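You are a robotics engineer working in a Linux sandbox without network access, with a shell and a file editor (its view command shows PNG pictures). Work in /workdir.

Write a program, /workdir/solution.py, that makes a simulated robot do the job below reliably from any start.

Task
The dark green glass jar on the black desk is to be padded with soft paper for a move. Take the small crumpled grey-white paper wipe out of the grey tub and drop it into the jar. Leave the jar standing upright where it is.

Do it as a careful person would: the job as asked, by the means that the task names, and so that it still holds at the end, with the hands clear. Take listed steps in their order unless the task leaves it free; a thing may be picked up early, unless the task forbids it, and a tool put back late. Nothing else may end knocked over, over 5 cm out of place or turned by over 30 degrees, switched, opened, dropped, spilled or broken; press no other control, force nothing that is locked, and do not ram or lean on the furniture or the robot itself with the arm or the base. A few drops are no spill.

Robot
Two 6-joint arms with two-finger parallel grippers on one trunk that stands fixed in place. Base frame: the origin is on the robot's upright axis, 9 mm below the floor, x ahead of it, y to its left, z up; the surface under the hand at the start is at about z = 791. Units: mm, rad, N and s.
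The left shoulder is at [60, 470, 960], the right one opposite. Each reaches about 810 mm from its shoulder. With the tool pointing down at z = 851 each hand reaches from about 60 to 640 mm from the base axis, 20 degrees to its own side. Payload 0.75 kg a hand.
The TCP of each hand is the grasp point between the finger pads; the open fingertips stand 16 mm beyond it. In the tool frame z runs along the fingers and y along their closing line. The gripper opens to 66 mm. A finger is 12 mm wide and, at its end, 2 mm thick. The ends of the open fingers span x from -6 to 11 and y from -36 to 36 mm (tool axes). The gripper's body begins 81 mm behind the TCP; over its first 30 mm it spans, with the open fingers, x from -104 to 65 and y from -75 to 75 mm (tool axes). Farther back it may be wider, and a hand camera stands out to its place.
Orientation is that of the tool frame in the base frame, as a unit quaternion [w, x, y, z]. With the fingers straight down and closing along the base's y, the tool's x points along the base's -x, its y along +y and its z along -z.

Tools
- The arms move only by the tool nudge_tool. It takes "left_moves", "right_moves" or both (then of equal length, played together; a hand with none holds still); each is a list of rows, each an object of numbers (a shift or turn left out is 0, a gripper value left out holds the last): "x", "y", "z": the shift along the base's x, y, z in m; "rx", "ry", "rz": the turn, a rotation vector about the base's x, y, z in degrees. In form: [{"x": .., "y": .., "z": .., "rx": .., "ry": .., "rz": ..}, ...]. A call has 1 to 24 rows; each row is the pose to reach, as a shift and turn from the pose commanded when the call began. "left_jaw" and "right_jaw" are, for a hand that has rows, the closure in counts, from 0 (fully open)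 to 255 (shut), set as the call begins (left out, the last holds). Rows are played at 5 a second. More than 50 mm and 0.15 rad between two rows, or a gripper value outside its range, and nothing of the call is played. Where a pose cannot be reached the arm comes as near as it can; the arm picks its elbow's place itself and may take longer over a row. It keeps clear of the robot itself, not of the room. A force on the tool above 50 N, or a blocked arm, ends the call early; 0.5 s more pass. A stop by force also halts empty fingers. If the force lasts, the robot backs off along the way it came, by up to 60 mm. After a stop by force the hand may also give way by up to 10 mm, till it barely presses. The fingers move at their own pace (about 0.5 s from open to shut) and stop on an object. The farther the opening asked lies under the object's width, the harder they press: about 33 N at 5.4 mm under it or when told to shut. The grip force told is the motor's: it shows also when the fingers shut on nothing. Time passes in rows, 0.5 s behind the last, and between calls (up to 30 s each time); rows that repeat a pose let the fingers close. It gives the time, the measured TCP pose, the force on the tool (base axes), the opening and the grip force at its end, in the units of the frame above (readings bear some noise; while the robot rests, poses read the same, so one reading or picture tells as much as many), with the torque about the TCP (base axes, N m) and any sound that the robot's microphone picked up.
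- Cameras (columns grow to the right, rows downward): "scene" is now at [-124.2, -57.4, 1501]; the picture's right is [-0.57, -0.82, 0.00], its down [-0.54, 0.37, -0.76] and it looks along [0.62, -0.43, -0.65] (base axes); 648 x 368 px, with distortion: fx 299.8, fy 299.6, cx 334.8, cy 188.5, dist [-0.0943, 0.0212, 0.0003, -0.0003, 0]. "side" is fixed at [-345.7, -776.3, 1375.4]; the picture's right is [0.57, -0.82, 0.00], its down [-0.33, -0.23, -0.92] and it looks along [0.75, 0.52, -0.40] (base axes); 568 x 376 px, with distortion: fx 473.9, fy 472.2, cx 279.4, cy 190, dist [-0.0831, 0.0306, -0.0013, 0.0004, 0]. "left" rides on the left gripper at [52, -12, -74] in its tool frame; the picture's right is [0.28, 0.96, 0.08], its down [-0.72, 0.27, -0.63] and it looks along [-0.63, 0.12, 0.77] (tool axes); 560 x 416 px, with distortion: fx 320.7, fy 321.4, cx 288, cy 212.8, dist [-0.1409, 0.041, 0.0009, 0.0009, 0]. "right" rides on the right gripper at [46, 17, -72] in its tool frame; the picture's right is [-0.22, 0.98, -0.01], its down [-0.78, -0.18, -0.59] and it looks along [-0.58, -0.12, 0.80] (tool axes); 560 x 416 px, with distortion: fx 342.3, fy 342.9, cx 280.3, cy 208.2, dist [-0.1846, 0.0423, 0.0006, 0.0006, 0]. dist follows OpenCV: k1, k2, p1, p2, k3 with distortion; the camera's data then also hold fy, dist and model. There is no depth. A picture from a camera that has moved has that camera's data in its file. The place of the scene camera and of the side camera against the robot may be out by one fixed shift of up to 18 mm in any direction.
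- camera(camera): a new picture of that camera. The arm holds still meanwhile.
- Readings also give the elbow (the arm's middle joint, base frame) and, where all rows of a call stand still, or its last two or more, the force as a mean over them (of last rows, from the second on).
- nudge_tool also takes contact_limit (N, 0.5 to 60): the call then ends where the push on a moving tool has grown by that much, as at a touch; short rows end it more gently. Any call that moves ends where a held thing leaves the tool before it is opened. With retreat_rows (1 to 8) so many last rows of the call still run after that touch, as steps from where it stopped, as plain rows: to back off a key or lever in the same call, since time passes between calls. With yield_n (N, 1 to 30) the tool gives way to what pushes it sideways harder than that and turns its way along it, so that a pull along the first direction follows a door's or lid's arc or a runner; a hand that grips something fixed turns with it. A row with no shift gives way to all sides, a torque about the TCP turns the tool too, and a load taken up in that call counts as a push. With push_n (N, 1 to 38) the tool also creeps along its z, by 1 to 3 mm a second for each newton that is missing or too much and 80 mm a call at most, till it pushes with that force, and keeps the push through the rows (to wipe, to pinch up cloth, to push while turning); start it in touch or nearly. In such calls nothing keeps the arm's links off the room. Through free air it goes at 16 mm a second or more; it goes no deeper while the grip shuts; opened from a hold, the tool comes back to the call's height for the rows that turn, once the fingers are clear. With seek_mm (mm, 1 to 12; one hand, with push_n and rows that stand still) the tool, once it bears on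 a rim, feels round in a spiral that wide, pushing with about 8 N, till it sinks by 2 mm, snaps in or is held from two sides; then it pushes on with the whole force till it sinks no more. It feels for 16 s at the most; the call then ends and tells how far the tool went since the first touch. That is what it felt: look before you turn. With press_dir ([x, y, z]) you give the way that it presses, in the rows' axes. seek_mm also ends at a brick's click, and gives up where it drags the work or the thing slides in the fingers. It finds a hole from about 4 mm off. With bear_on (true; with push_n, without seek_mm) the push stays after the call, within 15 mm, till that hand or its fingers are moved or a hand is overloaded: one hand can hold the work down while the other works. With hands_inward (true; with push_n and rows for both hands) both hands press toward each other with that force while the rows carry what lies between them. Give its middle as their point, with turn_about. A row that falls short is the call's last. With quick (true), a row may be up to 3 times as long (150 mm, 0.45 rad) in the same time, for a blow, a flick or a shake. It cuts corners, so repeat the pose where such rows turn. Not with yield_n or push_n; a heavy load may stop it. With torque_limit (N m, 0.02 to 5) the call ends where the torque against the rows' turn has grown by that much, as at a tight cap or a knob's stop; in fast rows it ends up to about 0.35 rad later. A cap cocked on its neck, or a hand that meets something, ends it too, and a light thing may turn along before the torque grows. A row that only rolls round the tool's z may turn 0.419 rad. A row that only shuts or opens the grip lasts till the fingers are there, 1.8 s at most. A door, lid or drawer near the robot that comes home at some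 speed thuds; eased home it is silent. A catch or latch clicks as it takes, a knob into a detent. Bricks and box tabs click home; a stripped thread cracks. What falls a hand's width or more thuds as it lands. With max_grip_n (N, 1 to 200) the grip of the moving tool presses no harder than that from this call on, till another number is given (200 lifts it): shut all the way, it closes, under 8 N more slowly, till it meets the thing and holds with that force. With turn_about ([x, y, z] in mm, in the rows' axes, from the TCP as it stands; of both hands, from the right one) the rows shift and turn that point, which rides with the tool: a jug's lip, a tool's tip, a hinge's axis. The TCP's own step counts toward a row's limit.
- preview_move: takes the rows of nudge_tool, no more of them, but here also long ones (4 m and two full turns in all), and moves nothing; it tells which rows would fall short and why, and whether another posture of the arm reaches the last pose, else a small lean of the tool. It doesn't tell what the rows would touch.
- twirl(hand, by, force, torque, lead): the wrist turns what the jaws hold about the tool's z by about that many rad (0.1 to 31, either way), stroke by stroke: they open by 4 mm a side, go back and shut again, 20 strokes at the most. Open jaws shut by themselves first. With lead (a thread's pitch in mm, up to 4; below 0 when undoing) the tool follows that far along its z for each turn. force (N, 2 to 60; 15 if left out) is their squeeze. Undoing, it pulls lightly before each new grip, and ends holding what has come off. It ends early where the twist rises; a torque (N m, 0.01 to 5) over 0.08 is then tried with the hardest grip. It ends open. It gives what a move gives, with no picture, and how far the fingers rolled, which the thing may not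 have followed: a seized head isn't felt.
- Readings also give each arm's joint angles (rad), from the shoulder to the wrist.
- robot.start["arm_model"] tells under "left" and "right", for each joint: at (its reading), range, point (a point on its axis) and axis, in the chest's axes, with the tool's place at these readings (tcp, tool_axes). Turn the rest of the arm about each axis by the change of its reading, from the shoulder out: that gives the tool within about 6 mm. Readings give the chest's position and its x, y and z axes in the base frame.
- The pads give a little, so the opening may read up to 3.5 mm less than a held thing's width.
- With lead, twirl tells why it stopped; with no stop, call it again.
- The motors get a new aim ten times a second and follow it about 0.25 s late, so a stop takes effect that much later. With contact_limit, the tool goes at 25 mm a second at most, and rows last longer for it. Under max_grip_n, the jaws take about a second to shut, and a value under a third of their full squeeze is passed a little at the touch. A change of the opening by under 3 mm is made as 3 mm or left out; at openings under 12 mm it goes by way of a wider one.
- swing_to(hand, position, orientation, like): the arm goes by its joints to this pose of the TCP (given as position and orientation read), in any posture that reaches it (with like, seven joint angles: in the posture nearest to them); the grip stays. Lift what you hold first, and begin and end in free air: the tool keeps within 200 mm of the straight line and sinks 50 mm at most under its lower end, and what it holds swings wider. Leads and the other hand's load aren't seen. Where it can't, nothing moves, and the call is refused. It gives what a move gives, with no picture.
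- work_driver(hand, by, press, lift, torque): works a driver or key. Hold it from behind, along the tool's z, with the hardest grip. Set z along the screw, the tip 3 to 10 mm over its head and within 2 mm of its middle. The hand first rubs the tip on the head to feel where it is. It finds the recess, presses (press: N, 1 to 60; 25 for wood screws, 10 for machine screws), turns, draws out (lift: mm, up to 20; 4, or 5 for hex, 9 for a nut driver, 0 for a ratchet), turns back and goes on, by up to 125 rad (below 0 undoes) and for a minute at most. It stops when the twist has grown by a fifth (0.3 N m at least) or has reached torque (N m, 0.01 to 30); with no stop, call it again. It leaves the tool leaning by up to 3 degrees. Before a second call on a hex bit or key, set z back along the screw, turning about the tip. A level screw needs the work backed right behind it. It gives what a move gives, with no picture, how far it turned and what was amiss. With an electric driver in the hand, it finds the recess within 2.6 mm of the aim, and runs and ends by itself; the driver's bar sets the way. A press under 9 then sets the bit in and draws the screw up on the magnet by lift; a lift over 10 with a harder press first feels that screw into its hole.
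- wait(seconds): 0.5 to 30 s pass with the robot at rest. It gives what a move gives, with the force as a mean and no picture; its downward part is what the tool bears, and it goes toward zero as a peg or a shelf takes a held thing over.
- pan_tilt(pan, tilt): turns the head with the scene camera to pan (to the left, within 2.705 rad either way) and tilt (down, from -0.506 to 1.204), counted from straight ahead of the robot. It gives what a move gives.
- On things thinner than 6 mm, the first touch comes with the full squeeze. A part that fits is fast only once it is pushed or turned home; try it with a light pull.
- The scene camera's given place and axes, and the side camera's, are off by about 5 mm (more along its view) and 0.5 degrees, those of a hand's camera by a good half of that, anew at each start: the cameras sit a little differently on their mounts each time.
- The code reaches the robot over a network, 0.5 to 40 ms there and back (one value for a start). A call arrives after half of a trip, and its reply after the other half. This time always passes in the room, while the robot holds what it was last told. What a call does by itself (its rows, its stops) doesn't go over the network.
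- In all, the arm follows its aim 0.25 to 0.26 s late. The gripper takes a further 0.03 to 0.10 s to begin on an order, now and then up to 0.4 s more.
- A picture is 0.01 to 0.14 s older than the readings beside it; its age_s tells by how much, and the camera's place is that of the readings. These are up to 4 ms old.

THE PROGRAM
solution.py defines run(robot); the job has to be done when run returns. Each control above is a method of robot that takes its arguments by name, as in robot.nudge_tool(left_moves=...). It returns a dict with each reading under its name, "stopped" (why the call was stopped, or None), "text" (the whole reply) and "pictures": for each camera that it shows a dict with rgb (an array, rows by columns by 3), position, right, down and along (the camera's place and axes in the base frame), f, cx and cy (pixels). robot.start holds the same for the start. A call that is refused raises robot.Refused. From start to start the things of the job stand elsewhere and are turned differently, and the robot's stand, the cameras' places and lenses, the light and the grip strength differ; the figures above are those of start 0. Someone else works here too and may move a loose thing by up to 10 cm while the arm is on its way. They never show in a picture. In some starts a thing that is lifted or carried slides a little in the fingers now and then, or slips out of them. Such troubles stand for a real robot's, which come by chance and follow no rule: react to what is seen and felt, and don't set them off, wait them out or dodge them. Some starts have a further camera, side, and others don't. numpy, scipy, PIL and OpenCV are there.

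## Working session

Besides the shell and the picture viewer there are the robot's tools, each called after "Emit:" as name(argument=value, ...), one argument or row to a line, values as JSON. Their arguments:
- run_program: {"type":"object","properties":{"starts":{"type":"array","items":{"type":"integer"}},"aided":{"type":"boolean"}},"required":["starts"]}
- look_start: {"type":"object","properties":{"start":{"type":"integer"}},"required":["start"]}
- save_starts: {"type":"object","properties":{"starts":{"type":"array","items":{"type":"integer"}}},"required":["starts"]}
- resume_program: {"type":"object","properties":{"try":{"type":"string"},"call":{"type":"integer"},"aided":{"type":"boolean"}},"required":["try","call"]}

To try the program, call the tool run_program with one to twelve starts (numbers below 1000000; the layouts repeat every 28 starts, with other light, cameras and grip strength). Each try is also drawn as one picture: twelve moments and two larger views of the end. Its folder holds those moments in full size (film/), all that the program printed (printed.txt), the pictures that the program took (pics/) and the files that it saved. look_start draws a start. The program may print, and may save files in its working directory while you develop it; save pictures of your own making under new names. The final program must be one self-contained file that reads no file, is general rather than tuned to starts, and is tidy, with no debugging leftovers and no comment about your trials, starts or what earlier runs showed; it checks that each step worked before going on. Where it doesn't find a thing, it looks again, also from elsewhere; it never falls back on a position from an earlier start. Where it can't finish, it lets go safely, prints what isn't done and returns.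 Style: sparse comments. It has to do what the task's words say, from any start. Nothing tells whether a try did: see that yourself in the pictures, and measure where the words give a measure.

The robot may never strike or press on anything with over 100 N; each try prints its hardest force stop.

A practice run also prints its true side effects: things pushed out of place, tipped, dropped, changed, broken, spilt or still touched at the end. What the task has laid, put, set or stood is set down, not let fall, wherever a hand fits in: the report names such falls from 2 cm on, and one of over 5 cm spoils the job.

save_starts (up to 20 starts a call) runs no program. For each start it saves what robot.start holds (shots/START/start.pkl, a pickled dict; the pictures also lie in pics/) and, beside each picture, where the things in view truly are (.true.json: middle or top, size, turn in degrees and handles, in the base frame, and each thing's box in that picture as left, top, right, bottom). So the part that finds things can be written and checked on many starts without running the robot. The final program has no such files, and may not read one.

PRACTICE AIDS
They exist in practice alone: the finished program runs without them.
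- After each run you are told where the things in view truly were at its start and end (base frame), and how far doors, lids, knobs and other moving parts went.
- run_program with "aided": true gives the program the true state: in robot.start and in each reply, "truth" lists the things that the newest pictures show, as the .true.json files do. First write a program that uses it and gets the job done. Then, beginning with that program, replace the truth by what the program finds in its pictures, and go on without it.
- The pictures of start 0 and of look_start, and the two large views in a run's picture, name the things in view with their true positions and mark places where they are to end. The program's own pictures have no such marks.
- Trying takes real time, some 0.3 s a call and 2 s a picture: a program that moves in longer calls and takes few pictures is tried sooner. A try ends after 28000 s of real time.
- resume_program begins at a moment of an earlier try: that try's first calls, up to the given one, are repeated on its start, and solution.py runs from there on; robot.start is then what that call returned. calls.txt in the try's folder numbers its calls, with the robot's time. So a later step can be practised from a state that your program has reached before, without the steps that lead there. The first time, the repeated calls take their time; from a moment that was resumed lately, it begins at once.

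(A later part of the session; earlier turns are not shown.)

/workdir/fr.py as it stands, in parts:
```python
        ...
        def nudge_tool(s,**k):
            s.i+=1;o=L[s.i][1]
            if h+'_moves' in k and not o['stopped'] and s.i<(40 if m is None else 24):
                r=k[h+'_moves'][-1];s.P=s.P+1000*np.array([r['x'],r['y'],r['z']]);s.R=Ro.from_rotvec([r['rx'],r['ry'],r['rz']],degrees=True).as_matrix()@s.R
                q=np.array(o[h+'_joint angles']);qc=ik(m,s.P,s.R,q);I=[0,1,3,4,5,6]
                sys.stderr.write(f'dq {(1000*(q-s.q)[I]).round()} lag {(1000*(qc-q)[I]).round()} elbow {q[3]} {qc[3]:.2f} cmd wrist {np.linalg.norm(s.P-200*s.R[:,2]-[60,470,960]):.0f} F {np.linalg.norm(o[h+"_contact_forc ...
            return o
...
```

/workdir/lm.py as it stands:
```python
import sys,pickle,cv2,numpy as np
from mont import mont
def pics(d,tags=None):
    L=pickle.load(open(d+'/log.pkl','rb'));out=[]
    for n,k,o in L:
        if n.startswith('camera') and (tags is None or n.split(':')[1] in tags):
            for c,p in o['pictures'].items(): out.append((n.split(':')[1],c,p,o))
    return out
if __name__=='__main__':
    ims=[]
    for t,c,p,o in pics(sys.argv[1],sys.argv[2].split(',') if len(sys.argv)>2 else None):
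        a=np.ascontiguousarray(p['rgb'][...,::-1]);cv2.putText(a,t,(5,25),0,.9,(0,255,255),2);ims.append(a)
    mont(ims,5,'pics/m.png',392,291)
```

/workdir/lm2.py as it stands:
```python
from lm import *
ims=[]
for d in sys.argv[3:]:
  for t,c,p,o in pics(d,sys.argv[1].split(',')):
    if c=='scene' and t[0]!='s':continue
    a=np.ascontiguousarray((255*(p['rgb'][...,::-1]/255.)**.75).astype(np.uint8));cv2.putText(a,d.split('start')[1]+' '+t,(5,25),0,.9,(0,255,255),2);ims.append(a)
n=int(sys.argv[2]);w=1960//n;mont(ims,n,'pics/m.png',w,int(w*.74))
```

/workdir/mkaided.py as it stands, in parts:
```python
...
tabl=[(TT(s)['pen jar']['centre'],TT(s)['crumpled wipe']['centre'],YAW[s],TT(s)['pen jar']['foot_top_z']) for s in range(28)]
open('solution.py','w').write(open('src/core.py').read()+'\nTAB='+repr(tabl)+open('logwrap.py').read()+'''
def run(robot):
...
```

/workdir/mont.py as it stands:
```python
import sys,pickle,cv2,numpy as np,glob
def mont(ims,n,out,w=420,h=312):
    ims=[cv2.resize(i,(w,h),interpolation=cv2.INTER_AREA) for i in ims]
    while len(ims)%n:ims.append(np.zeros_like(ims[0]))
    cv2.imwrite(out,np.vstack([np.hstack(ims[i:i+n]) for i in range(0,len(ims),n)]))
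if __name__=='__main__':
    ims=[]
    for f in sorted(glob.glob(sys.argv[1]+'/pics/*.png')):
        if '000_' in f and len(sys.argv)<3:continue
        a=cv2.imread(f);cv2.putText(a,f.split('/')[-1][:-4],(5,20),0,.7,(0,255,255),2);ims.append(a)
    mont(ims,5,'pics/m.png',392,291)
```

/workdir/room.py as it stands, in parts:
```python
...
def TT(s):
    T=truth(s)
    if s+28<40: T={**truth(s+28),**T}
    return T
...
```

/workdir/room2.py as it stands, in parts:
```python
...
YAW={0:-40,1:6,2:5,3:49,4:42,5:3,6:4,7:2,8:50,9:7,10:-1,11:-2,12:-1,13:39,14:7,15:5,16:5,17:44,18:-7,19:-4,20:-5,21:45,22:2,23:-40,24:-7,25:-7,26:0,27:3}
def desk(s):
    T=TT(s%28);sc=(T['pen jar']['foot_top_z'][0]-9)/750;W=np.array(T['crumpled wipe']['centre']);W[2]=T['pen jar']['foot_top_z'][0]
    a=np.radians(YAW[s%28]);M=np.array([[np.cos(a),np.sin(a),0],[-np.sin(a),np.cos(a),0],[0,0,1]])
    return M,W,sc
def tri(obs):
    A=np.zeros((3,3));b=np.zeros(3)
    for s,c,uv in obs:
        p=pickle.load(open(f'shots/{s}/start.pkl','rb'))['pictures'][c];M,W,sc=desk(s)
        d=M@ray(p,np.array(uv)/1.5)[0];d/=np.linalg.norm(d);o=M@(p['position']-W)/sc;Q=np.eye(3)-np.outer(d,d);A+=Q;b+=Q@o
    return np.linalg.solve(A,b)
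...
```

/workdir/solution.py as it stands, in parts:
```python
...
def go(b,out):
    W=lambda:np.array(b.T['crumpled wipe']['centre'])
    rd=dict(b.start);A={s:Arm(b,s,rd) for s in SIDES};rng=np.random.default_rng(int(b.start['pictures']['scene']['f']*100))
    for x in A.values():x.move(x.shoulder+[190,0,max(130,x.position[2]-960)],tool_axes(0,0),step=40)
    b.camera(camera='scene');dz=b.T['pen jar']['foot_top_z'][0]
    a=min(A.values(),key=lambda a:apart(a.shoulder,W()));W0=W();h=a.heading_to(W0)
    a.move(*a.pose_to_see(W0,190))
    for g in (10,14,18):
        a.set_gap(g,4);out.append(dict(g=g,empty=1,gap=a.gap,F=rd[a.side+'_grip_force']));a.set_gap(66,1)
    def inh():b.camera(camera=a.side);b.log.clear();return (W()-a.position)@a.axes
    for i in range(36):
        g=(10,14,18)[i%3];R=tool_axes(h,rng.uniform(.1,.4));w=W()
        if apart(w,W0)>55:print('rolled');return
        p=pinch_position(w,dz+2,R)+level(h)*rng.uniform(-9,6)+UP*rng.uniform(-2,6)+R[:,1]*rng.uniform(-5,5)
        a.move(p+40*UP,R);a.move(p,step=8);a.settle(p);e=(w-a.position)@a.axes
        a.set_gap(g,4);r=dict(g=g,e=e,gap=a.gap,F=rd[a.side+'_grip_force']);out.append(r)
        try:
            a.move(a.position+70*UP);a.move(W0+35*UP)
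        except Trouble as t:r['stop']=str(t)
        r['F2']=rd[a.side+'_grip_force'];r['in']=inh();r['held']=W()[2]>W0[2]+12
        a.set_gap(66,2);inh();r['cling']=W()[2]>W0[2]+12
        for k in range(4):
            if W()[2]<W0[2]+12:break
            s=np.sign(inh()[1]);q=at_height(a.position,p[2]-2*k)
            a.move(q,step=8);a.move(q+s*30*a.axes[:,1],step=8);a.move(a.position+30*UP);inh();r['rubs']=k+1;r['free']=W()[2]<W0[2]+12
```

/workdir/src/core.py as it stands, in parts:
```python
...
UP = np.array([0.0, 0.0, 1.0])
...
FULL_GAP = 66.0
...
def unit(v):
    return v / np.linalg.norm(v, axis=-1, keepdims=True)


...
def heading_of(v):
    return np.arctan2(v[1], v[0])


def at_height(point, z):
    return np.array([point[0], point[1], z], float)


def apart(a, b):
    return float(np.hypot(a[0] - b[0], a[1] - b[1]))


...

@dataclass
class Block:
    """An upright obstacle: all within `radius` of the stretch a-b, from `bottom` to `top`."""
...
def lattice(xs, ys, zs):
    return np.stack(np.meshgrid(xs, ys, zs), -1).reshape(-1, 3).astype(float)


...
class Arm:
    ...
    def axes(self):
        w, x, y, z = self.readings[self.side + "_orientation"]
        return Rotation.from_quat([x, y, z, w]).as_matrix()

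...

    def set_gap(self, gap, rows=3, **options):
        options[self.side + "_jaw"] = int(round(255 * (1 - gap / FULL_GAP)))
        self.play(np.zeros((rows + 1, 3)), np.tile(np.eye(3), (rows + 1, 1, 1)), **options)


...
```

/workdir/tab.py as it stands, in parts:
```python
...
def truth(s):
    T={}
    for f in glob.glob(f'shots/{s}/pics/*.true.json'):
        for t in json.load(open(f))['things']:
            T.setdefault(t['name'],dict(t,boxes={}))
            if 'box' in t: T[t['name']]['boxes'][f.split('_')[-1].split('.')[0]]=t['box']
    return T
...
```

```bash
cd /workdir && python3 - <<'E'
for f in ('src/core.py','solution.py'):
    s=open(f).read()
    a=s.index("    def set_gap(");b=s.index("@dataclass\nclass Plan")
    s=s[:a]+'''    def set_gap(self, gap, rows=3):
        closure = int(round(255 * (1 - gap / FULL_GAP)))
        order = {self.side + "_moves": [{"z": 0.0}] * rows, self.side + "_jaw": closure}
        self.readings.update(self.robot.nudge_tool(**order))


'''+s[b:]
    if f=='solution.py':
        s=s.replace("g=(10,14,18)[i%3]","g=(7,12)[i%2]").replace("range(36)","range(44)").replace("r=dict(g=g,e=e,","r=dict(g=g,e=e,st=rd['stopped'],").replace("rng.uniform(-2,6)","rng.uniform(-5,4)").replace("for g in (10,14,18):","for g in (7,12):")
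    open(f,'w').write(s)
E
python3 -m py_compile solution.py && echo ok
```

```text
ok
```

Emit:
run_program(
  starts=[54,33,38],
  aided=true,
)

```text
start 54: the program ran to its end; ended at 424 s after 434 calls; force stops 0; side effects: the hand isn't clear of scrap; picture: runs/011_start54/film.png
truly, at the start (base frame, mm): crumpled wipe middle [379.0, -137.0, 784.0]; pen jar middle [640.0, 170.0, 831.0], turned 103.0 degrees; grey parts tub middle [359.0, -167.0, 815.0], turned -90.0 degrees; set list middle [373.0, 211.0, 770.0], its own corners [[220.0, 309.0, 769.0], [237.0, 92.0, 771.0], [526.0, 114.0, 769.0], [509.0, 330.0, 769.0]], 100% lying open; synthesizer high b key middle [374.0, 407.0, 876.0], turned to -0.0 degrees (shut 0.0, open 4.0); synthesizer high a key middle [374.0, 432.0, 876.0], turned to -0.0 degrees (shut 0.0, open 4.0); synthesizer high a sharp key middle [418.0, 419.0, 886.0], turned to -0.0 degrees (shut 0.0, open 4.0); computer mouse middle [331.0, -384.0, 788.0], turned -98.0 degrees; coiled data cable middle [508.0, 28.0, 771.0]; synthesizer high g key middle [374.0, 456.0, 876.0], turned to -0.0 degrees (shut 0.0, open 4.0); synthesizer high g sharp key middle [418.0, 444.0, 886.0], turned to -0.0 degrees (shut 0.0, open 4.0); synthesizer volume knob middle [494.0, 439.0, 927.0], turned to 0.0 degrees (shut 0.0, open 270.0); synthesizer high f sharp key middle [418.0, 469.0, 886.0], turned to -0.0 degrees (shut 0.0, open 4.0); synthesizer high f key middle [374.0, 481.0, 876.0], turned to -0.0 degrees (shut 0.0, open 4.0); note block middle [500.0, -378.0, 811.0], turned -87.0 degrees
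truly, at the end (base frame, mm): crumpled wipe middle [403.0, -143.0, 784.0]; pen jar middle [640.0, 170.0, 831.0], turned 103.0 degrees; grey parts tub middle [359.0, -167.0, 815.0], turned -90.0 degrees; coiled data cable middle [508.0, 28.0, 771.0]; synthesizer high g key middle [374.0, 456.0, 876.0], turned to -0.0 degrees (shut 0.0, open 4.0); synthesizer high f key middle [374.0, 481.0, 876.0], turned to -0.0 degrees (shut 0.0, open 4.0); synthesizer high a key middle [374.0, 432.0, 876.0], turned to -0.0 degrees (shut 0.0, open 4.0); synthesizer high e key middle [374.0, 505.0, 876.0], turned to -0.0 degrees (shut 0.0, open 4.0); synthesizer high b key middle [374.0, 407.0, 876.0], turned to -0.0 degrees (shut 0.0, open 4.0); synthesizer high d key middle [373.0, 530.0, 876.0], turned to -0.0 degrees (shut 0.0, open 4.0); computer mouse middle [331.0, -384.0, 788.0], turned -98.0 degrees; synthesizer high c key middle [373.0, 555.0, 876.0], turned to -0.0 degrees (shut 0.0, open 4.0); synthesizer high f sharp key middle [418.0, 469.0, 886.0], turned to -0.0 degrees (shut 0.0, open 4.0); synthesizer high g sharp key middle [418.0, 444.0, 886.0], turned to -0.0 degrees (shut 0.0, open 4.0); note block middle [500.0, -378.0, 811.0], turned -87.0 degrees; synthesizer high a sharp key middle [418.0, 419.0, 886.0], turned to -0.0 degrees (shut 0.0, open 4.0)
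truly, parts that move: synthesizer high b key turns from 0 (shut) to 4 (open) degrees: -0 at the start, -0 to -0 on the way, -0 at the end; synthesizer high a key turns from 0 (shut) to 4 (open) degrees: -0 at the start, -0 to -0 on the way, -0 at the end; synthesizer high a sharp key turns from 0 (shut) to 4 (open) degrees: -0 at the start, -0 to -0 on the way, -0 at the end; synthesizer high g key turns from 0 (shut) to 4 (open) degrees: -0 at the start, -0 to -0 on the way, -0 at the end; synthesizer high g sharp key turns from 0 (shut) to 4 (open) degrees: -0 at the start, -0 to -0 on the way, -0 at the end; synthesizer volume knob turns from 0 (shut) to 270 (open) degrees: 0 at the start, 0 to 0 on the way, 0 at the end; synthesizer high f sharp key turns from 0 (shut) to 4 (open) degrees: -0 at the start, -0 to -0 on the way, -0 at the end; synthesizer high f key turns from 0 (shut) to 4 (open) degrees: -0 at the start, -0 to -0 on the way, -0 at the end

start 33: the program ran to its end; ended at 421 s after 405 calls; force stops 0; side effects: none; picture: runs/011_start33/film.png
truly, at the start (base frame, mm): crumpled wipe middle [384.0, -132.0, 709.0]; pen jar middle [579.0, 109.0, 750.0], turned -95.0 degrees; set list middle [372.0, 181.0, 694.0], its own corners [[228.0, 263.0, 693.0], [253.0, 66.0, 696.0], [516.0, 98.0, 694.0], [492.0, 296.0, 694.0]], 100% lying open; synthesizer high b key middle [365.0, 360.0, 792.0], turned to -0.0 degrees (shut 0.0, open 4.0); synthesizer power switch middle [514.0, 369.0, 875.0], turned to -0.0 degrees (shut 0.0, open 50.0); synthesizer high a sharp key middle [405.0, 373.0, 801.0], turned to -0.0 degrees (shut 0.0, open 4.0); grey parts tub middle [366.0, -160.0, 739.0], turned -87.0 degrees; synthesizer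 high a key middle [363.0, 382.0, 792.0], turned to -0.0 degrees (shut 0.0, open 4.0); synthesizer volume knob middle [473.0, 394.0, 838.0], turned to 0.0 degrees (shut 0.0, open 270.0); synthesizer high g sharp key middle [404.0, 396.0, 801.0], turned to -0.0 degrees (shut 0.0, open 4.0); synthesizer tempo knob middle [523.0, 404.0, 878.0], turned to 0.0 degrees (shut 0.0, open 270.0); coiled data cable middle [505.0, 21.0, 696.0]; synthesizer high g key middle [362.0, 405.0, 792.0], turned to -0.0 degrees (shut 0.0, open 4.0); synthesizer high f sharp key middle [402.0, 418.0, 801.0], turned to -0.0 degrees (shut 0.0, open 4.0); synthesizer high f key middle [361.0, 427.0, 792.0], turned to -0.0 degrees (shut 0.0, open 4.0); drinking glass middle [616.0, 211.0, 759.0], turned -73.0 degrees
truly, at the end (base frame, mm): crumpled wipe middle [384.0, -139.0, 712.0]; pen jar middle [579.0, 109.0, 750.0], turned -95.0 degrees; grey parts tub middle [366.0, -161.0, 739.0], turned -87.0 degrees; coiled data cable middle [505.0, 21.0, 696.0]; note block middle [514.0, -353.0, 729.0], turned -84.0 degrees; yellow patch cable middle [499.0, 558.0, 1011.0]; computer mouse middle [389.0, -418.0, 713.0], turned -90.0 degrees; green patch cable source plug middle [546.0, 483.0, 1039.0], turned -87.0 degrees; blue patch cable source plug middle [543.0, 550.0, 1039.0], turned -87.0 degrees; orange patch cable middle [555.0, 517.0, 1113.0]; set list middle [372.0, 181.0, 694.0], its own corners [[228.0, 263.0, 693.0], [253.0, 66.0, 696.0], [516.0, 98.0, 694.0], [492.0, 296.0, 694.0]], 100% lying open; orange patch cable source plug middle [550.0, 403.0, 1039.0], turned -87.0 degrees; synthesizer high d key middle [359.0, 472.0, 792.0], turned to -0.0 degrees (shut 0.0, open 4.0);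 synthesizer high c key middle [358.0, 495.0, 792.0], turned to -0.0 degrees (shut 0.0, open 4.0); synthesizer high e key middle [360.0, 450.0, 792.0], turned to -0.0 degrees (shut 0.0, open 4.0); synthesizer mid b key middle [356.0, 517.0, 792.0], turned to -0.0 degrees (shut 0.0, open 4.0)
truly, parts that move: synthesizer high b key turns from 0 (shut) to 4 (open) degrees: -0 at the start, -0 to -0 on the way, -0 at the end; synthesizer power switch turns from 0 (shut) to 50 (open) degrees: -0 at the start, -0 to -0 on the way, -0 at the end; synthesizer high a sharp key turns from 0 (shut) to 4 (open) degrees: -0 at the start, -0 to -0 on the way, -0 at the end; synthesizer high a key turns from 0 (shut) to 4 (open) degrees: -0 at the start, -0 to -0 on the way, -0 at the end; synthesizer volume knob turns from 0 (shut) to 270 (open) degrees: 0 at the start, 0 to 0 on the way, 0 at the end; synthesizer high g sharp key turns from 0 (shut) to 4 (open) degrees: -0 at the start, -0 to -0 on the way, -0 at the end; synthesizer tempo knob turns from 0 (shut) to 270 (open) degrees: 0 at the start, 0 to 0 on the way, 0 at the end; synthesizer high g key turns from 0 (shut) to 4 (open) degrees: -0 at the start, -0 to -0 on the way, -0 at the end

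start 38: the program ran to its end; ended at 394 s after 408 calls; force stops 0; side effects: none; picture: runs/011_start38/film.png
truly, at the start (base frame, mm): crumpled wipe middle [435.0, -124.0, 708.0]; pen jar middle [635.0, 70.0, 748.0], turned -21.0 degrees; set list middle [432.0, 197.0, 693.0], its own corners [[296.0, 287.0, 692.0], [307.0, 91.0, 694.0], [569.0, 106.0, 692.0], [558.0, 302.0, 692.0]], 100% lying open; synthesizer high b key middle [437.0, 373.0, 789.0], turned to -0.0 degrees (shut 0.0, open 4.0); synthesizer high a key middle [437.0, 396.0, 789.0], turned to -0.0 degrees (shut 0.0, open 4.0); synthesizer high a sharp key middle [477.0, 384.0, 798.0], turned to -0.0 degrees (shut 0.0, open 4.0); synthesizer high g sharp key middle [477.0, 406.0, 798.0], turned to -0.0 degrees (shut 0.0, open 4.0); synthesizer high g key middle [437.0, 418.0, 789.0], turned to -0.0 degrees (shut 0.0, open 4.0); grey parts tub middle [414.0, -147.0, 739.0], turned -92.0 degrees; synthesizer volume knob middle [546.0, 400.0, 835.0], turned to 0.0 degrees (shut 0.0, open 270.0); synthesizer high f sharp key middle [478.0, 429.0, 798.0], turned to -0.0 degrees (shut 0.0, open 4.0); synthesizer high f key middle [438.0, 440.0, 789.0], turned to -0.0 degrees (shut 0.0, open 4.0); coiled data cable middle [553.0, 29.0, 694.0]; orange patch cable source plug middle [622.0, 404.0, 1034.0], turned -91.0 degrees; synthesizer tempo knob middle [596.0, 407.0, 874.0], turned to 0.0 degrees (shut 0.0, open 270.0); synthesizer high e key middle [438.0, 462.0, 789.0], turned to -0.0 degrees (shut 0.0, open 4.0)
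truly, at the end (base frame, mm): crumpled wipe middle [453.0, -107.0, 713.0]; pen jar middle [635.0, 70.0, 748.0], turned -21.0 degrees; grey parts tub middle [426.0, -166.0, 739.0], turned -87.0 degrees; coiled data cable middle [553.0, 28.0, 694.0]; note block middle [572.0, -375.0, 706.0], turned -44.0 degrees; computer mouse middle [379.0, -419.0, 710.0], turned -91.0 degrees; set list middle [432.0, 197.0, 693.0], its own corners [[296.0, 287.0, 692.0], [307.0, 91.0, 694.0], [569.0, 106.0, 692.0], [558.0, 302.0, 692.0]], 100% lying open; yellow patch cable middle [582.0, 560.0, 1005.0]; monitor lead middle [668.0, -387.0, 706.0]; synthesizer high d key middle [438.0, 485.0, 789.0], turned to -0.0 degrees (shut 0.0, open 4.0); synthesizer high e key middle [438.0, 462.0, 789.0], turned to -0.0 degrees (shut 0.0, open 4.0); synthesizer high c key middle [438.0, 507.0, 789.0], turned to -0.0 degrees (shut 0.0, open 4.0); synthesizer high f key middle [438.0, 440.0, 789.0], turned to -0.0 degrees (shut 0.0, open 4.0); synthesizer mid b key middle [439.0, 529.0, 789.0], turned to -0.0 degrees (shut 0.0, open 4.0); synthesizer high g key middle [437.0, 418.0, 789.0], turned to -0.0 degrees (shut 0.0, open 4.0); synthesizer mid a key middle [439.0, 552.0, 789.0], turned to -0.0 degrees (shut 0.0, open 4.0)
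truly, parts that move: synthesizer high b key turns from 0 (shut) to 4 (open) degrees: -0 at the start, -0 to -0 on the way, -0 at the end; synthesizer high a key turns from 0 (shut) to 4 (open) degrees: -0 at the start, -0 to -0 on the way, -0 at the end; synthesizer high a sharp key turns from 0 (shut) to 4 (open) degrees: -0 at the start, -0 to -0 on the way, -0 at the end; synthesizer high g sharp key turns from 0 (shut) to 4 (open) degrees: -0 at the start, -0 to -0 on the way, -0 at the end; synthesizer high g key turns from 0 (shut) to 4 (open) degrees: -0 at the start, -0 to -0 on the way, -0 at the end; synthesizer volume knob turns from 0 (shut) to 270 (open) degrees: 0 at the start, 0 to 0 on the way, 0 at the end; synthesizer high f sharp key turns from 0 (shut) to 4 (open) degrees: -0 at the start, -0 to -0 on the way, -0 at the end; synthesizer high f key turns from 0 (shut) to 4 (open) degrees: -0 at the start, -0 to -0 on the way, -0 at the end
```

```bash
cd /workdir && cat > t7.py <<'E'
import pickle,glob,sys,numpy as np
np.set_printoptions(suppress=True,precision=1)
for f in sorted(glob.glob('runs/*/out.pkl'))[-int(sys.argv[1]):]:
    R=[r for r in pickle.load(open(f,'rb')) if 'empty' not in r];print(f)
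    for g in sorted({r['g'] for r in R}):
        S=[r for r in R if r['g']==g and 'cling' in r];print(' g',g,'n',len(S),'F',np.percentile([r['F2'] for r in S],[0,10,50,100]),'gap',np.percentile([r['gap'] for r in S],[0,50,100]),'stops on closing',sum(bool(r['st']) for r in S))
    for r in R:
        if not r.get('held') or r.get('cling') or 'stop' in r or r['st']:print('  ',r['g'],r['e'],r['gap'],r['F'],r.get('F2'),r.get('in'),'held' if r.get('held') else 'LOST','CLING' if r.get('cling') else '',r.get('rubs',''),r.get('free',''),r.get('stop','')[25:70],bool(r['st']))
E
python3 t7.py 3
```

```text
runs/011_start33/out.pkl
 g 7 n 22 F [ 0.5  1.9  3.2 12.6] gap [ 5.4  7.4 12.4] stops on closing 7
 g 12 n 22 F [1.1 1.4 2.3 3.5] gap [ 9.5 11.1 12.7] stops on closing 5
   12 [ 3.5 -0.3 13.9] 12.4 2.5 3.5 [ 2.7 -1.2 13.8] held     in row 3 (right hand): the held thing left t False
   7 [ 4.5 -1.2 12.9] 5.7 12.1 10.4 [ 5.8 -0.3 12.4] held     True
   7 [-2.2 -4.8 16.9] 7.6 2.4 2.7 [-2.   0.7 17.5] held     True
   7 [ 6.5 -2.5 11.7] 12.4 2.6 5.8 [ 6.6 -0.9 11.6] held     True
   12 [ 5.5  0.2 11.2] 11.1 3.8 3.1 [ 6.3 -1.8 11.3] held     True
   7 [ 6.4 -1.9  9.4] 5.4 13.0 12.6 [ 6.8 -0.9  9.6] held     True
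   7 [-3.   1.8 16.2] 7.6 2.9 2.6 [-3.5  0.6 15.6] held     True
   7 [ 3.9 -4.1 11.8] 5.9 11.4 11.7 [ 2.6 -1.1 11.9] held     True
   12 [-0.7 -3.4 10.1] 10.8 3.3 3.5 [-0.2 -1.3 11.5] held     True
   12 [5.  1.1 6.8] 11.1 3.1 3.1 [ 5.7 -1.6  7.1] held     True
   7 [ 0.7 -5.4 14. ] 8.6 3.0 3.1 [-5.   0.1 13.8] LOST     in row 1 (right hand): the held thing left t True
   12 [ 9.  -4.8  9.7] 11.1 3.1 2.7 [ 9.8 -1.7  9.2] held     True
   12 [-0.1 -3.8  9.3] 11.1 2.7 3.4 [-1.4 -1.  10.4] held     True
runs/011_start38/out.pkl
 g 7 n 22 F [1.9 2.1 3.4 8.9] gap [ 5.3  7.6 12.2] stops on closing 10
 g 12 n 22 F [1.6 1.8 2.3 4.2] gap [10.6 11.6 12.5] stops on closing 8
   7 [ 0.6  2.5 12.1] 7.9 6.0 5.9 [-0.8  2.5 12.7] held     in row 3 (right hand): the held thing left t False
   7 [-0.3 -2.3 14.3] 7.6 2.5 2.6 [-4.9  2.5 18.1] held     True
   12 [ 1.8 -3.7 14. ] 11.6 3.0 3.0 [ 2.9  2.5 14.8] held     True
   7 [ 0.8  3.  13.7] 7.3 8.8 2.1 [ 0.1  2.9 16.2] held     in row 2 (right hand): the held thing left t False
   12 [ 5.4  0.7 14.2] 11.9 2.6 2.2 [ 5.3  2.9 16.2] held     True
   7 [-2.   1.8  8.4] 6.9 8.0 2.1 [-5.4  3.9  5.4] held     True
   12 [7.4 0.8 3.6] 11.6 3.2 3.3 [4.2 3.9 4.3] held     True
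   12 [3.  4.5 9.2] 11.9 2.5 2.7 [1.6 4.2 7. ] held     True
   7 [-1.5  2.5 14. ] 10.2 1.8 2.1 [-2.7  1.5 14.9] held     True
   7 [ 7.3  4.2 13.3] 5.3 6.8 2.9 [10.7  0.1 13.3] held     True
   12 [-1.  -0.4 15.7] 11.9 2.9 2.3 [-2.4  2.4 16.2] held     True
   7 [ 7.8 -4.  16.4] 9.2 2.7 2.9 [ 8.4  0.3 15.7] LOST     in row 2 (right hand): the held thing left t True
   7 [-2.7 -3.  18.3] 7.6 2.9 2.1 [-4.9  0.3 20.1] held     True
   12 [ 4.5 -3.  10. ] 11.9 2.5 3.5 [2.3 2.9 6.8] held     True
   7 [ 4.  -1.4  8.9] 7.3 7.7 8.6 [5.7 1.1 7.6] held     True
   12 [0.6 2.3 5.8] 11.6 2.8 2.5 [-0.1  2.5  4. ] held     True
   7 [ 0.6  0.8 11.3] 8.6 4.4 4.7 [-3.2  3.  11.9] held     True
   7 [ 1.8  1.2 12.9] 7.6 7.7 7.0 [ 3.3  4.  12.5] held     in row 2 (right hand): the held thing left t False
   7 [-6.  -0.5 15. ] 8.6 2.1 2.6 [-6.8  1.3 15.6] held     True
   12 [ 0.9 -1.9  9.3] 11.6 2.7 2.3 [-0.   3.2  7.6] held     True
   7 [ 5.   0.5 10.2] 12.2 1.2 8.9 [-1.6  1.5 10.6] held     True
runs/011_start54/out.pkl
 g 7 n 22 F [ 2.1  3.6  5.  12.2] gap [6.1 7.9 8.8] stops on closing 5
 g 12 n 22 F [0.9 1.6 2.5 5.8] gap [10.1 11.7 13. ] stops on closing 5
   12 [ 1.4 -0.3 17. ] 11.0 2.8 2.7 [ 1.  -0.5 18.2] held     True
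   12 [10.2 -1.8 14.3] 11.0 2.9 2.4 [12.2 -1.6 15.5] held     True
   7 [-1.  -4.5 14.6] 8.6 4.5 4.8 [-2.7  0.3 15.5] held     True
   7 [ 3.8  0.9 15.8] 8.6 5.9 5.3 [ 4.1  0.3 17.2] held     True
   12 [ 3.6 -3.   9.5] 11.2 5.4 5.8 [ 2.9 -0.1  7. ] held     True
   7 [ 6.4 -1.8  9.6] 7.6 10.9 12.2 [ 6.9 -1.1  9.7] held     in row 3 (right hand): the held thing left t False
   12 [ 4.3 -0.9 18.4] 12.1 2.0 1.6 [ 5.6  1.5 18.3] held     in row 3 (right hand): the held thing left t False
   7 [ 2.6  3.4 12.6] 8.5 7.3 6.5 [ 1.3 -0.8 14. ] held     True
   7 [ 4.2  1.7 13.8] 8.3 5.9 5.6 [ 4.3  0.9 14.9] held     True
   12 [ 2.5  1.4 16. ] 11.2 3.2 3.6 [ 3.7  2.  17. ] held     True
   7 [-3.8  3.9 13.8] 7.9 3.8 3.8 [-6.7  1.1 14.8] held     True
   12 [ 2.9  3.4 12.5] 11.7 3.7 2.9 [ 1.5  1.  12.4] held     True
```

```bash
cd /workdir && python3 lm2.py s0,w0,w1,w2 6 runs/006*
```

```text
(no output)
```

View /workdir/pics/m.png

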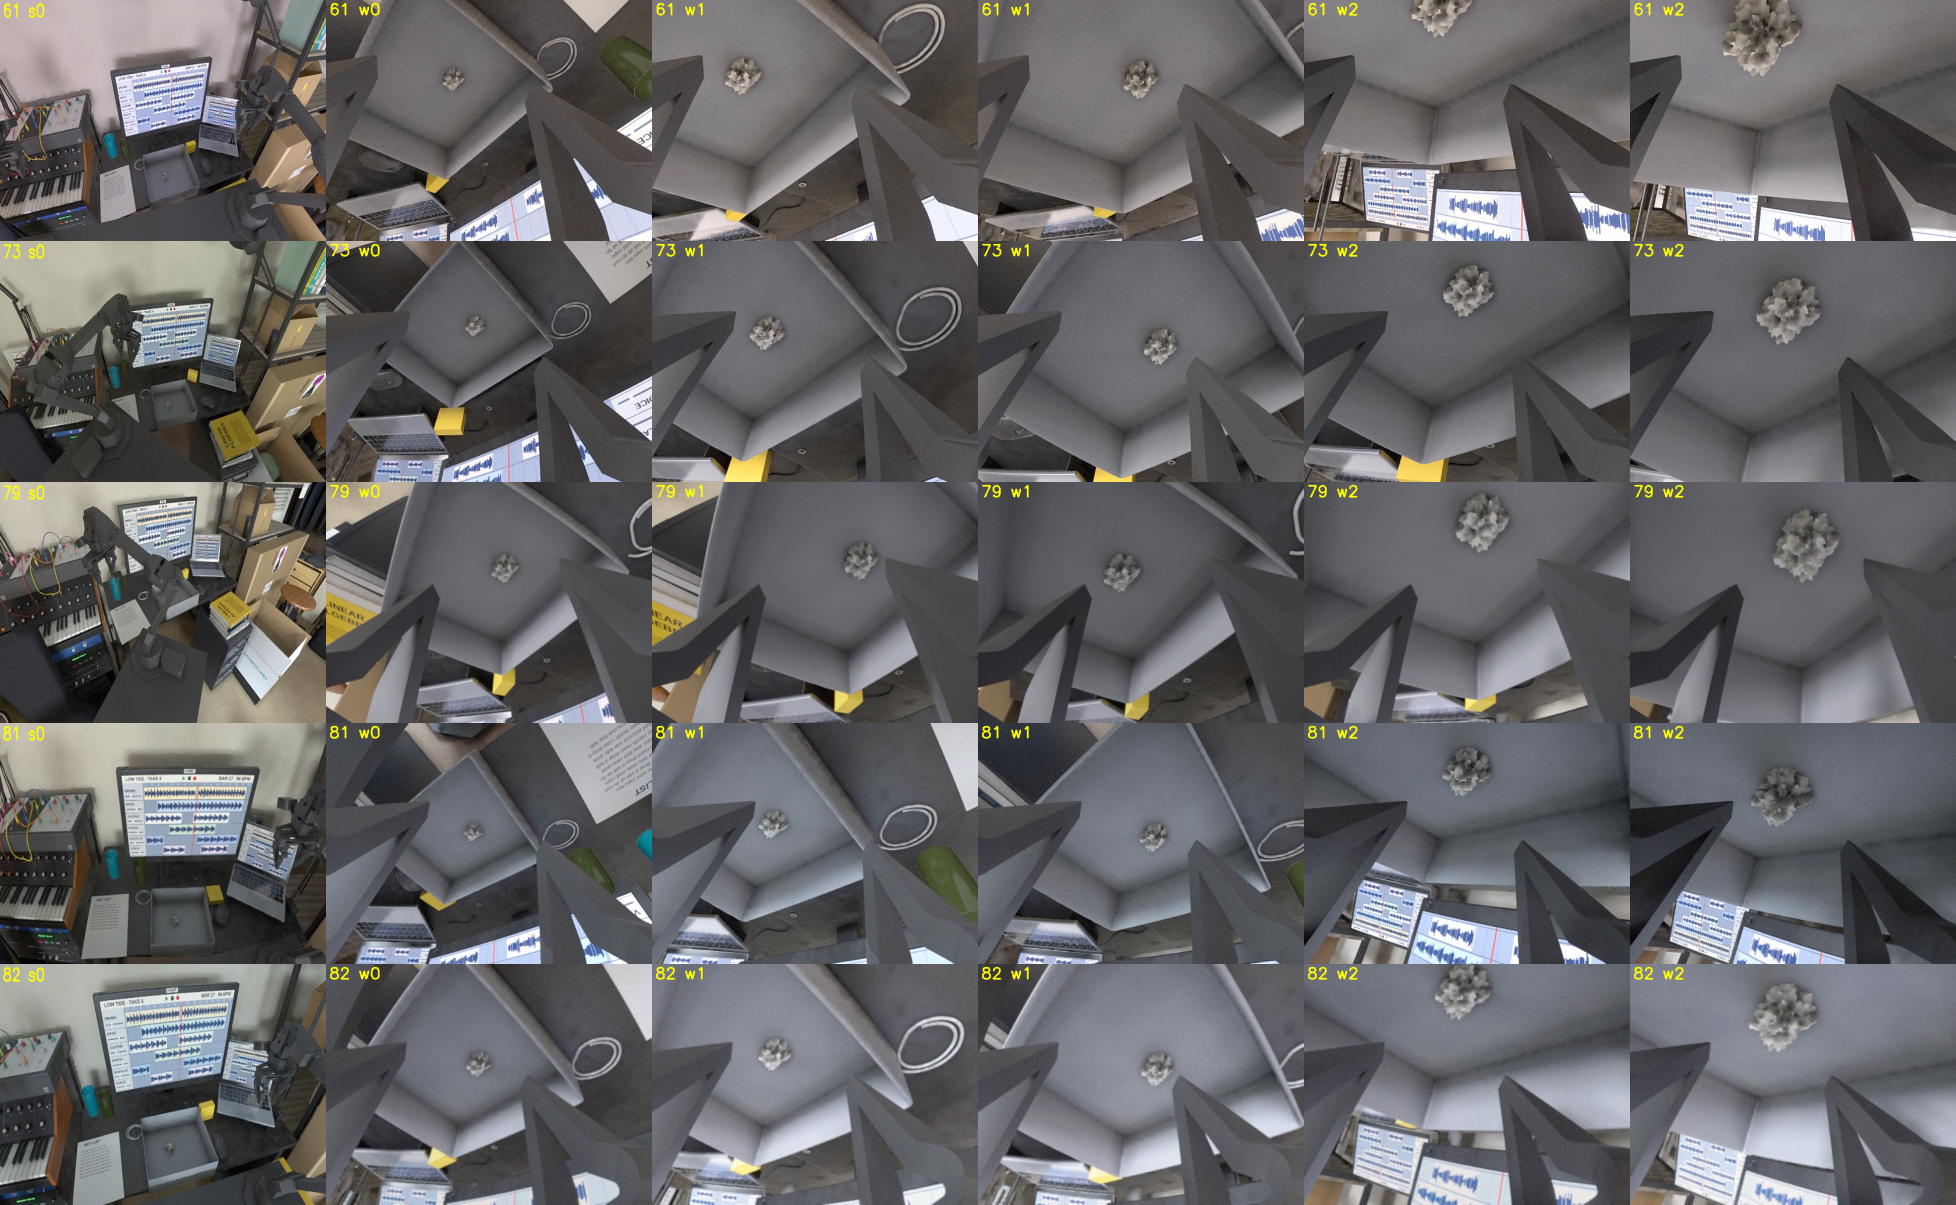

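```bash
cd /workdir && cat > src/vision.py <<'E'


# ---------------------------------------------------------------- pictures

class View:
    def __init__(self, picture):
        self.rgb = np.asarray(picture["rgb"], np.float32)
        self.origin = np.array(picture["position"], float)
        self.axes = np.array([picture["right"], picture["down"], picture["along"]], float)
        self.focal = np.array([picture["f"], picture.get("fy", picture["f"])])
        self.centre = np.array([picture["cx"], picture["cy"]])
        self.dist = np.array(picture.get("dist", np.zeros(5)), float)
        self.shape = self.rgb.shape[:2]
        self.hidden = np.zeros(self.shape, bool)

    def rays(self, pixels):
        bent = flat = (np.asarray(pixels, float) - self.centre) / self.focal
        for _ in range(6):
            flat = bent / self.bend(flat)
        return unit(np.concatenate([flat, np.ones_like(flat[..., :1])], -1) @ self.axes)

    def bend(self, flat):
        square = np.minimum(np.sum(flat ** 2, -1, keepdims=True), 2.5)
        return 1 + self.dist[0] * square + self.dist[1] * square ** 2

    def project(self, points):
        local = (points - self.origin) @ self.axes.T
        flat = local[..., :2] / np.maximum(local[..., 2:], 1.0)
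        return self.centre + self.focal * flat * self.bend(flat)

    def onto(self, pixels, z):
        rays = self.rays(pixels)
        return self.origin + rays * (z - self.origin[2]) / np.minimum(rays[..., 2:], -1e-3)

    def pixels(self):
        return np.moveaxis(np.indices(self.shape)[::-1], 0, -1)

    def pixels_per_mm(self, points):
        return self.focal[0] / np.maximum((points - self.origin) @ self.axes[2], 30.0)

    def sample(self, image, points):
        """The image's values where the points show; NaN where they are out of sight."""
        where = np.moveaxis(self.project(points), -1, 0)[::-1]
        return ndimage.map_coordinates(np.where(self.hidden, np.nan, image), where, order=1, cval=np.nan)

    def hide(self, points):
        corners = np.clip(self.project(points), -5000, 5000).astype(np.int32)
        self.hidden |= cv2.fillConvexPoly(np.zeros(self.shape, np.uint8), cv2.convexHull(corners), 1) > 0

    def shade(self):
        return np.log(self.rgb.mean(-1) + 12)

    def tints(self):
        """Red and blue against green, as log ratios, with the colour cast taken out."""
        logs = np.log(blur(self.rgb, 1.0) + 6)
        ratios = logs[..., ::2] - logs[..., 1:2]
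        return np.moveaxis(ratios - np.median(ratios[logs[..., 1] < 5], axis=0), -1, 0)


def blur(image, sigma):
    return cv2.GaussianBlur(image.astype(np.float32), (0, 0), sigma)


def ramp(value, zero, one):
    return np.clip((value - zero) / (one - zero), 0, 1)


def disc(radius):
    span = np.arange(-int(radius), int(radius) + 1)
    return (np.hypot(span, span[:, None]) <= radius).astype(np.uint8)
E
cat > dev.py <<'E'
exec(open('src/core.py').read());exec(open('src/vision.py').read())
import pickle,glob,sys,time
from room2 import desk,TT,YAW,truth
from mont import mont
np.set_printoptions(suppress=True,precision=1,linewidth=200)
def shots(R=range(40)):
    for s in R:
        d=pickle.load(open(f'shots/{s}/start.pkl','rb'));yield s,'start','scene',d['pictures']['scene'],{**TT(s%28),**truth(s)},d
def logged(pat,tags=None,cam=None):
    for f in sorted(glob.glob(f'runs/{pat}/log.pkl')):
        s=int(f.split('start')[1].split('/')[0]);L=pickle.load(open(f,'rb'));T=dict(TT(s%28));rd=dict(L[0][2])
        for n,k,o in L:
            t=o.get('truth') or []
            if isinstance(t,dict):t=t['things']
            for x in t:T[x['name']]=x
            if not n.startswith('camera'):
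                rd.update({a:b for a,b in o.items() if a!='pictures' or n=='start'});continue
            c=k['camera'];tag=n.split(':')[1]
            if (tags is None or tag in tags) and (cam is None or (c=='scene')==(cam=='scene')):yield s,tag,c,o['pictures'][c],dict(T),dict(rd)
def bgr(v,g=.7):return np.ascontiguousarray((255*(np.clip(v.rgb,0,255)[...,::-1]/255.)**g).astype(np.uint8))
def label(a,t):cv2.putText(a,str(t),(5,22),0,.7,(0,255,255),2);return a
pt=lambda p:tuple(int(round(x)) for x in p)
class Rb:pass
def armof(rd,side):
    r=Rb();r.start=rd;return Arm(r,side,rd)
E
cat > v1.py <<'E'
exec(open('dev.py').read())
import itertools
np.set_printoptions(precision=2)
for name,it in (('scene',itertools.chain(shots(),logged('00[46]*',['s0'],'scene'))),('hand',logged('004*',['sj'],'hand'))):
  J=[];G=[];D=[]
  for s,tag,c,p,T,rd in it:
    v=View(p);r,b=v.tints();g=v.rgb[...,1]
    for n,Lst,key in(('pen jar',J,b),('drinking glass',G,r)):
        if n not in T:continue
        X=np.array(T[n]['centre']);u=v.project(X);k=v.pixels_per_mm(X)
        m=np.linalg.norm(v.pixels()-u,axis=-1)<45*k
        if not m.any():continue
        lo=np.percentile(key[m],10);m&=key<lo*.5
        if lo<-.2:Lst.append([np.median(r[m]),np.median(b[m]),np.median(g[m]),np.std(r[m])])
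    M,W,sc=desk(s);X=W+sc*lattice(np.linspace(170,230,8),np.linspace(60,140,8),[0])@M
    x=v.sample(b,X)
    if np.isfinite(x).all():D.append([np.mean(v.sample(r,X)),x.mean(),np.mean(v.sample(g,X)),x.std()])
  for n,Lst in(('jar',J),('glass',G),('desk',D)):print(name,n,len(Lst),*np.percentile(Lst,[0,10,50,90,100],axis=0).T)
E
python3 v1.py
```

```text
scene jar 55 [-0.19 -0.16 -0.14 -0.12 -0.1 ] [-0.65 -0.57 -0.47 -0.39 -0.29] [20.  25.  30.  46.3 55. ] [0.02 0.02 0.03 0.04 0.08]
scene glass 7 [-2.1  -1.96 -1.69 -1.42 -1.37] [0.08 0.1  0.17 0.23 0.25] [ 63.   64.8  69.   95.  107. ] [0.21 0.22 0.32 0.37 0.38]
scene desk 57 [-0.07 -0.06 -0.03 -0.01  0.  ] [-0.01  0.01  0.04  0.07  0.09] [ 22.25  29.95  53.1   95.92 120.39] [0.   0.01 0.03 0.04 0.05]
hand jar 48 [-0.21 -0.17 -0.14 -0.12 -0.1 ] [-0.7  -0.64 -0.51 -0.48 -0.46] [28.  29.7 36.  49.6 60. ] [0.01 0.02 0.02 0.03 0.04]
hand glass 41 [-2.46 -2.19 -1.55 -1.34 -0.86] [0.11 0.13 0.17 0.24 0.28] [ 56.  72.  87. 117. 123.] [0.14 0.19 0.27 0.37 0.41]
hand desk 26 [-0.03 -0.03 -0.    0.03  0.04] [-0.07 -0.03  0.02  0.05  0.13] [16.79 20.75 33.29 52.91 80.11] [0.02 0.03 0.04 0.05 0.19]
```

```bash
cd /workdir && cat >> src/vision.py <<'E'


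def peak(image):
    return np.array(np.unravel_index(np.argmax(image), image.shape)[::-1])


def jar_likeness(view):
    red, blue = view.tints()
    return ramp(blue, -0.12, -0.34) * ramp(red, 0.03, -0.04)


def glass_likeness(view):
    red, blue = view.tints()
    return ramp(red, -0.3, -0.7) * ramp(blue, 0.55, 0.35)


# ---------------------------------------------------------------- finding things

def find_screen_middle(view):
    """The pixel where the monitor's blue tracks are densest."""
    red, blue = view.tints()
    lit = cv2.dilate(view.rgb[..., 2], disc(3)) > 0.75 * np.percentile(view.rgb[..., 2], 99.5)
    density = blur((blue - red > 0.2) & lit, 0.08 * view.focal[0])
    return peak(density) if density.max() > 0.15 else None


def find_screen_edge(view):
    """The pixels of the lit screen's lower left and lower right corner."""
    middle = find_screen_middle(view)
    if middle is None:
        return None
    blue = blur(view.rgb[..., 2], 0.8)
    near = np.linalg.norm(view.pixels() - middle, axis=-1) < 0.12 * view.focal[0]
    parts, _ = ndimage.label(ndimage.binary_opening(blue > 0.58 * np.percentile(blue[near], 90)))
    screen = parts == np.argmax(np.bincount(parts[near & (parts > 0)]))
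    hull = cv2.convexHull(view.pixels()[screen].astype(np.float32))
    corners = cv2.approxPolyN(hull, 4).reshape(-1, 2)
    lower = corners[np.argsort(view.rays(corners)[:, 2])[:2]]
    return lower[np.argsort(lower[:, 0])]


def find_upright(view, likeness, feet, radius, height):
    """The foot, among those given, of the upright cylinder that best covers the likeness."""
    away = unit((feet - view.origin) * [1, 1, 0])
    frames = np.stack([radius * away, radius * np.cross(UP, away), np.tile(height * UP, (len(feet), 1))], 1)
    levels = np.linspace(0, 1, 6)
    inner = np.vstack([lattice([0], [-0.65, 0, 0.65], levels), [[-0.65, 0, 0], [0.65, 0, 1]]])
    outer = np.vstack([lattice([0], [-1.35, 1.35], levels), lattice([-1.35], [-0.6, 0, 0.6], [0]),
                       lattice([1.35], [-0.6, 0, 0.6], [1])])
    inside, outside = (np.nan_to_num(view.sample(likeness, feet[:, None] + part @ frames), nan=0.3).mean(1)
                       for part in (inner, outer))
    best = np.argmax(inside - outside)
    return feet[best], inside[best] - outside[best]
E
cat > v2.py <<'E'
exec(open('dev.py').read())
import itertools
ims=[]
for s,tag,c,p,T,rd in itertools.chain(shots(),logged('00[46]*',['s0'],'scene')):
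    v=View(p);M,W,sc=desk(s);dz=T['pen jar']['foot_top_z'][0];e=find_screen_edge(v);a=bgr(v)
    if e is None:print(s,'none');continue
    A,B=v.onto(e,dz+139*sc);y=np.degrees(heading_of(A-B))-90
    feet=at_height(W,dz)+lattice(np.arange(0,420,8),np.arange(-100,500,8),[0])@M
    j,q=find_upright(v,jar_likeness(v),feet,34*sc,123*sc);g,q2=find_upright(v,glass_likeness(v),feet,37*sc,132*sc)
    print(s,'%.1f'%(y-YAW[s%28]),((A-W)@M.T/sc)[:2].round(),round(apart(A,B)/sc),'J',((j-T['pen jar']['centre'])@M.T)[:2].round(),'%.2f %.2f'%(q,q2),end=' | ' if len(ims)%2==0 else '\n')
    ims.append(0)
E
python3 v2.py
```

```text
0 -60.6 [2470.  828.] 2475 J [30. 15.] 0.71 1.00 | 1 0.1 [248. 238.] 259 J [-1. -0.] 0.77 0.16
2 0.4 [250. 245.] 632 J [-29.   3.] 0.54 0.05 | 3 -93.3 [-601.   -4.] 96 J [21.  4.] 0.75 0.97
4 0.7 [247. 231.] 621 J [ 11. -12.] 0.70 0.79 | 5 -30.9 [ 252. -401.] 277 J [25. -2.] 0.95 0.82
6 18.7 [206. 237.] 763 J [4. 0.] 0.95 0.99 | 7 30.3 [152. 215.] 907 J [23.  7.] 1.00 1.00
8 0.3 [235. 236.] 606 J [ -1. -12.] 0.95 0.97 | 9 30.1 [125. 225.] 894 J [22.  6.] 1.00 0.74
10 35.6 [ 70. 216.] 1070 J [2. 6.] 0.61 0.46 | 11 30.7 [160. 227.] 896 J [27. 17.] 1.00 0.90
12 13.8 [211. 245.] 702 J [-4.  6.] 0.45 0.03 | 13 -1.7 [266. 230.] 610 J [13. -6.] 0.69 0.87
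14 9.3 [227. 234.] 672 J [ 6. -2.] 0.99 0.99 | 15 22.0 [163. 227.] 714 J [17. 12.] 0.97 0.01
16 -0.6 [240. 243.] 612 J [9. 5.] 0.66 0.43 | 17 0.4 [260.  92.] 480 J [18. -7.] 0.99 1.00
18 -0.8 [ 251. -177.] 190 J [4. 6.] 0.98 0.31 | 19 -0.5 [ 293. -143.] 241 J [34. 11.] 0.99 0.61
20 25.2 [153. 277.] 1027 J [37. 17.] 0.72 1.00 | 21 -3.1 [268.  58.] 429 J [15. 16.] 0.63 1.00
22 0.3 [279. 216.] 370 J [10. -1.] 0.92 0.76 | 23 -42.9 [501. 194.] 594 J [ 32. -12.] 0.53 1.00
24 21.8 [162. 219.] 746 J [-52.  -9.] 0.00 0.33 | 25 0.8 [259. 239.] 403 J [10.  1.] 1.00 0.49
26 23.6 [185. 231.] 879 J [ 3. 17.] 0.15 0.09 | 27 29.1 [180. 235.] 928 J [22. 14.] 0.96 0.32
28 -19.6 [784. 342.] 856 J [38. 23.] 0.81 1.00 | 29 1.1 [244. 244.] 239 J [-1.  9.] 0.98 0.79
30 17.7 [219. 211.] 786 J [-5.  3.] 0.48 0.25 | 31 0.1 [279. 146.] 513 J [29.  4.] 0.64 0.98
32 -0.4 [234. 254.] 598 J [-5. 12.] 0.53 0.43 | 33 0.3 [260. 239.] 297 J [-7.  6.] 0.74 0.88
34 12.6 [232. 233.] 718 J [4. 0.] 0.97 0.98 | 35 28.3 [161. 236.] 896 J [ 7. 15.] 1.00 1.00
36 -94.2 [-597.   -7.] 80 J [55.  4.] 0.19 0.97 | 37 14.3 [200. 231.] 712 J [ -2. -10.] 0.98 0.70
38 -29.5 [ 218. -357.] 275 J [ 2. 14.] 0.97 0.60 | 39 29.8 [155. 224.] 858 J [27. 17.] 1.00 0.54
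10 -0.8 [267. 253.] 630 J [10.  6.] 0.57 0.43 | 15 1.1 [268. 250.] 626 J [17. 12.] 0.96 0.15
17 0.4 [261. 110.] 497 J [18. -7.] 1.00 0.99 | 18 0.0 [250. 248.] 618 J [4. 6.] 0.99 0.01
2 -0.6 [251. 250.] 623 J [-21.  27.] 0.40 0.18 | 20 28.1 [119. 288.] 1147 J [37. 17.] 0.79 1.00
23 -18.4 [374. 217.] 565 J [ 40. -12.] 0.72 1.00 | 25 0.4 [264. 243.] 627 J [10.  1.] 1.00 0.48
26 0.4 [246. 238.] 618 J [-21.  -7.] 0.27 0.11 | 4 0.6 [249. 230.] 623 J [  3. -20.] 0.65 0.69
5 0.6 [284. 232.] 636 J [25. -2.] 0.99 0.87 | 7 0.1 [273. 243.] 633 J [23.  7.] 0.99 1.00
61 0.4 [287. 221.] 631 J [ 25. -10.] 0.99 0.96 | 73 0.7 [248. 235.] 621 J [10. -7.] 0.99 1.00
79 0.2 [285. -39.] 332 J [32.  4.] 0.67 0.99 | 81 1.5 [257. 242.] 627 J [10. -0.] 1.00 1.00
82 0.9 [242. 242.] 612 J [3. 1.] 0.98 1.00 | 
```

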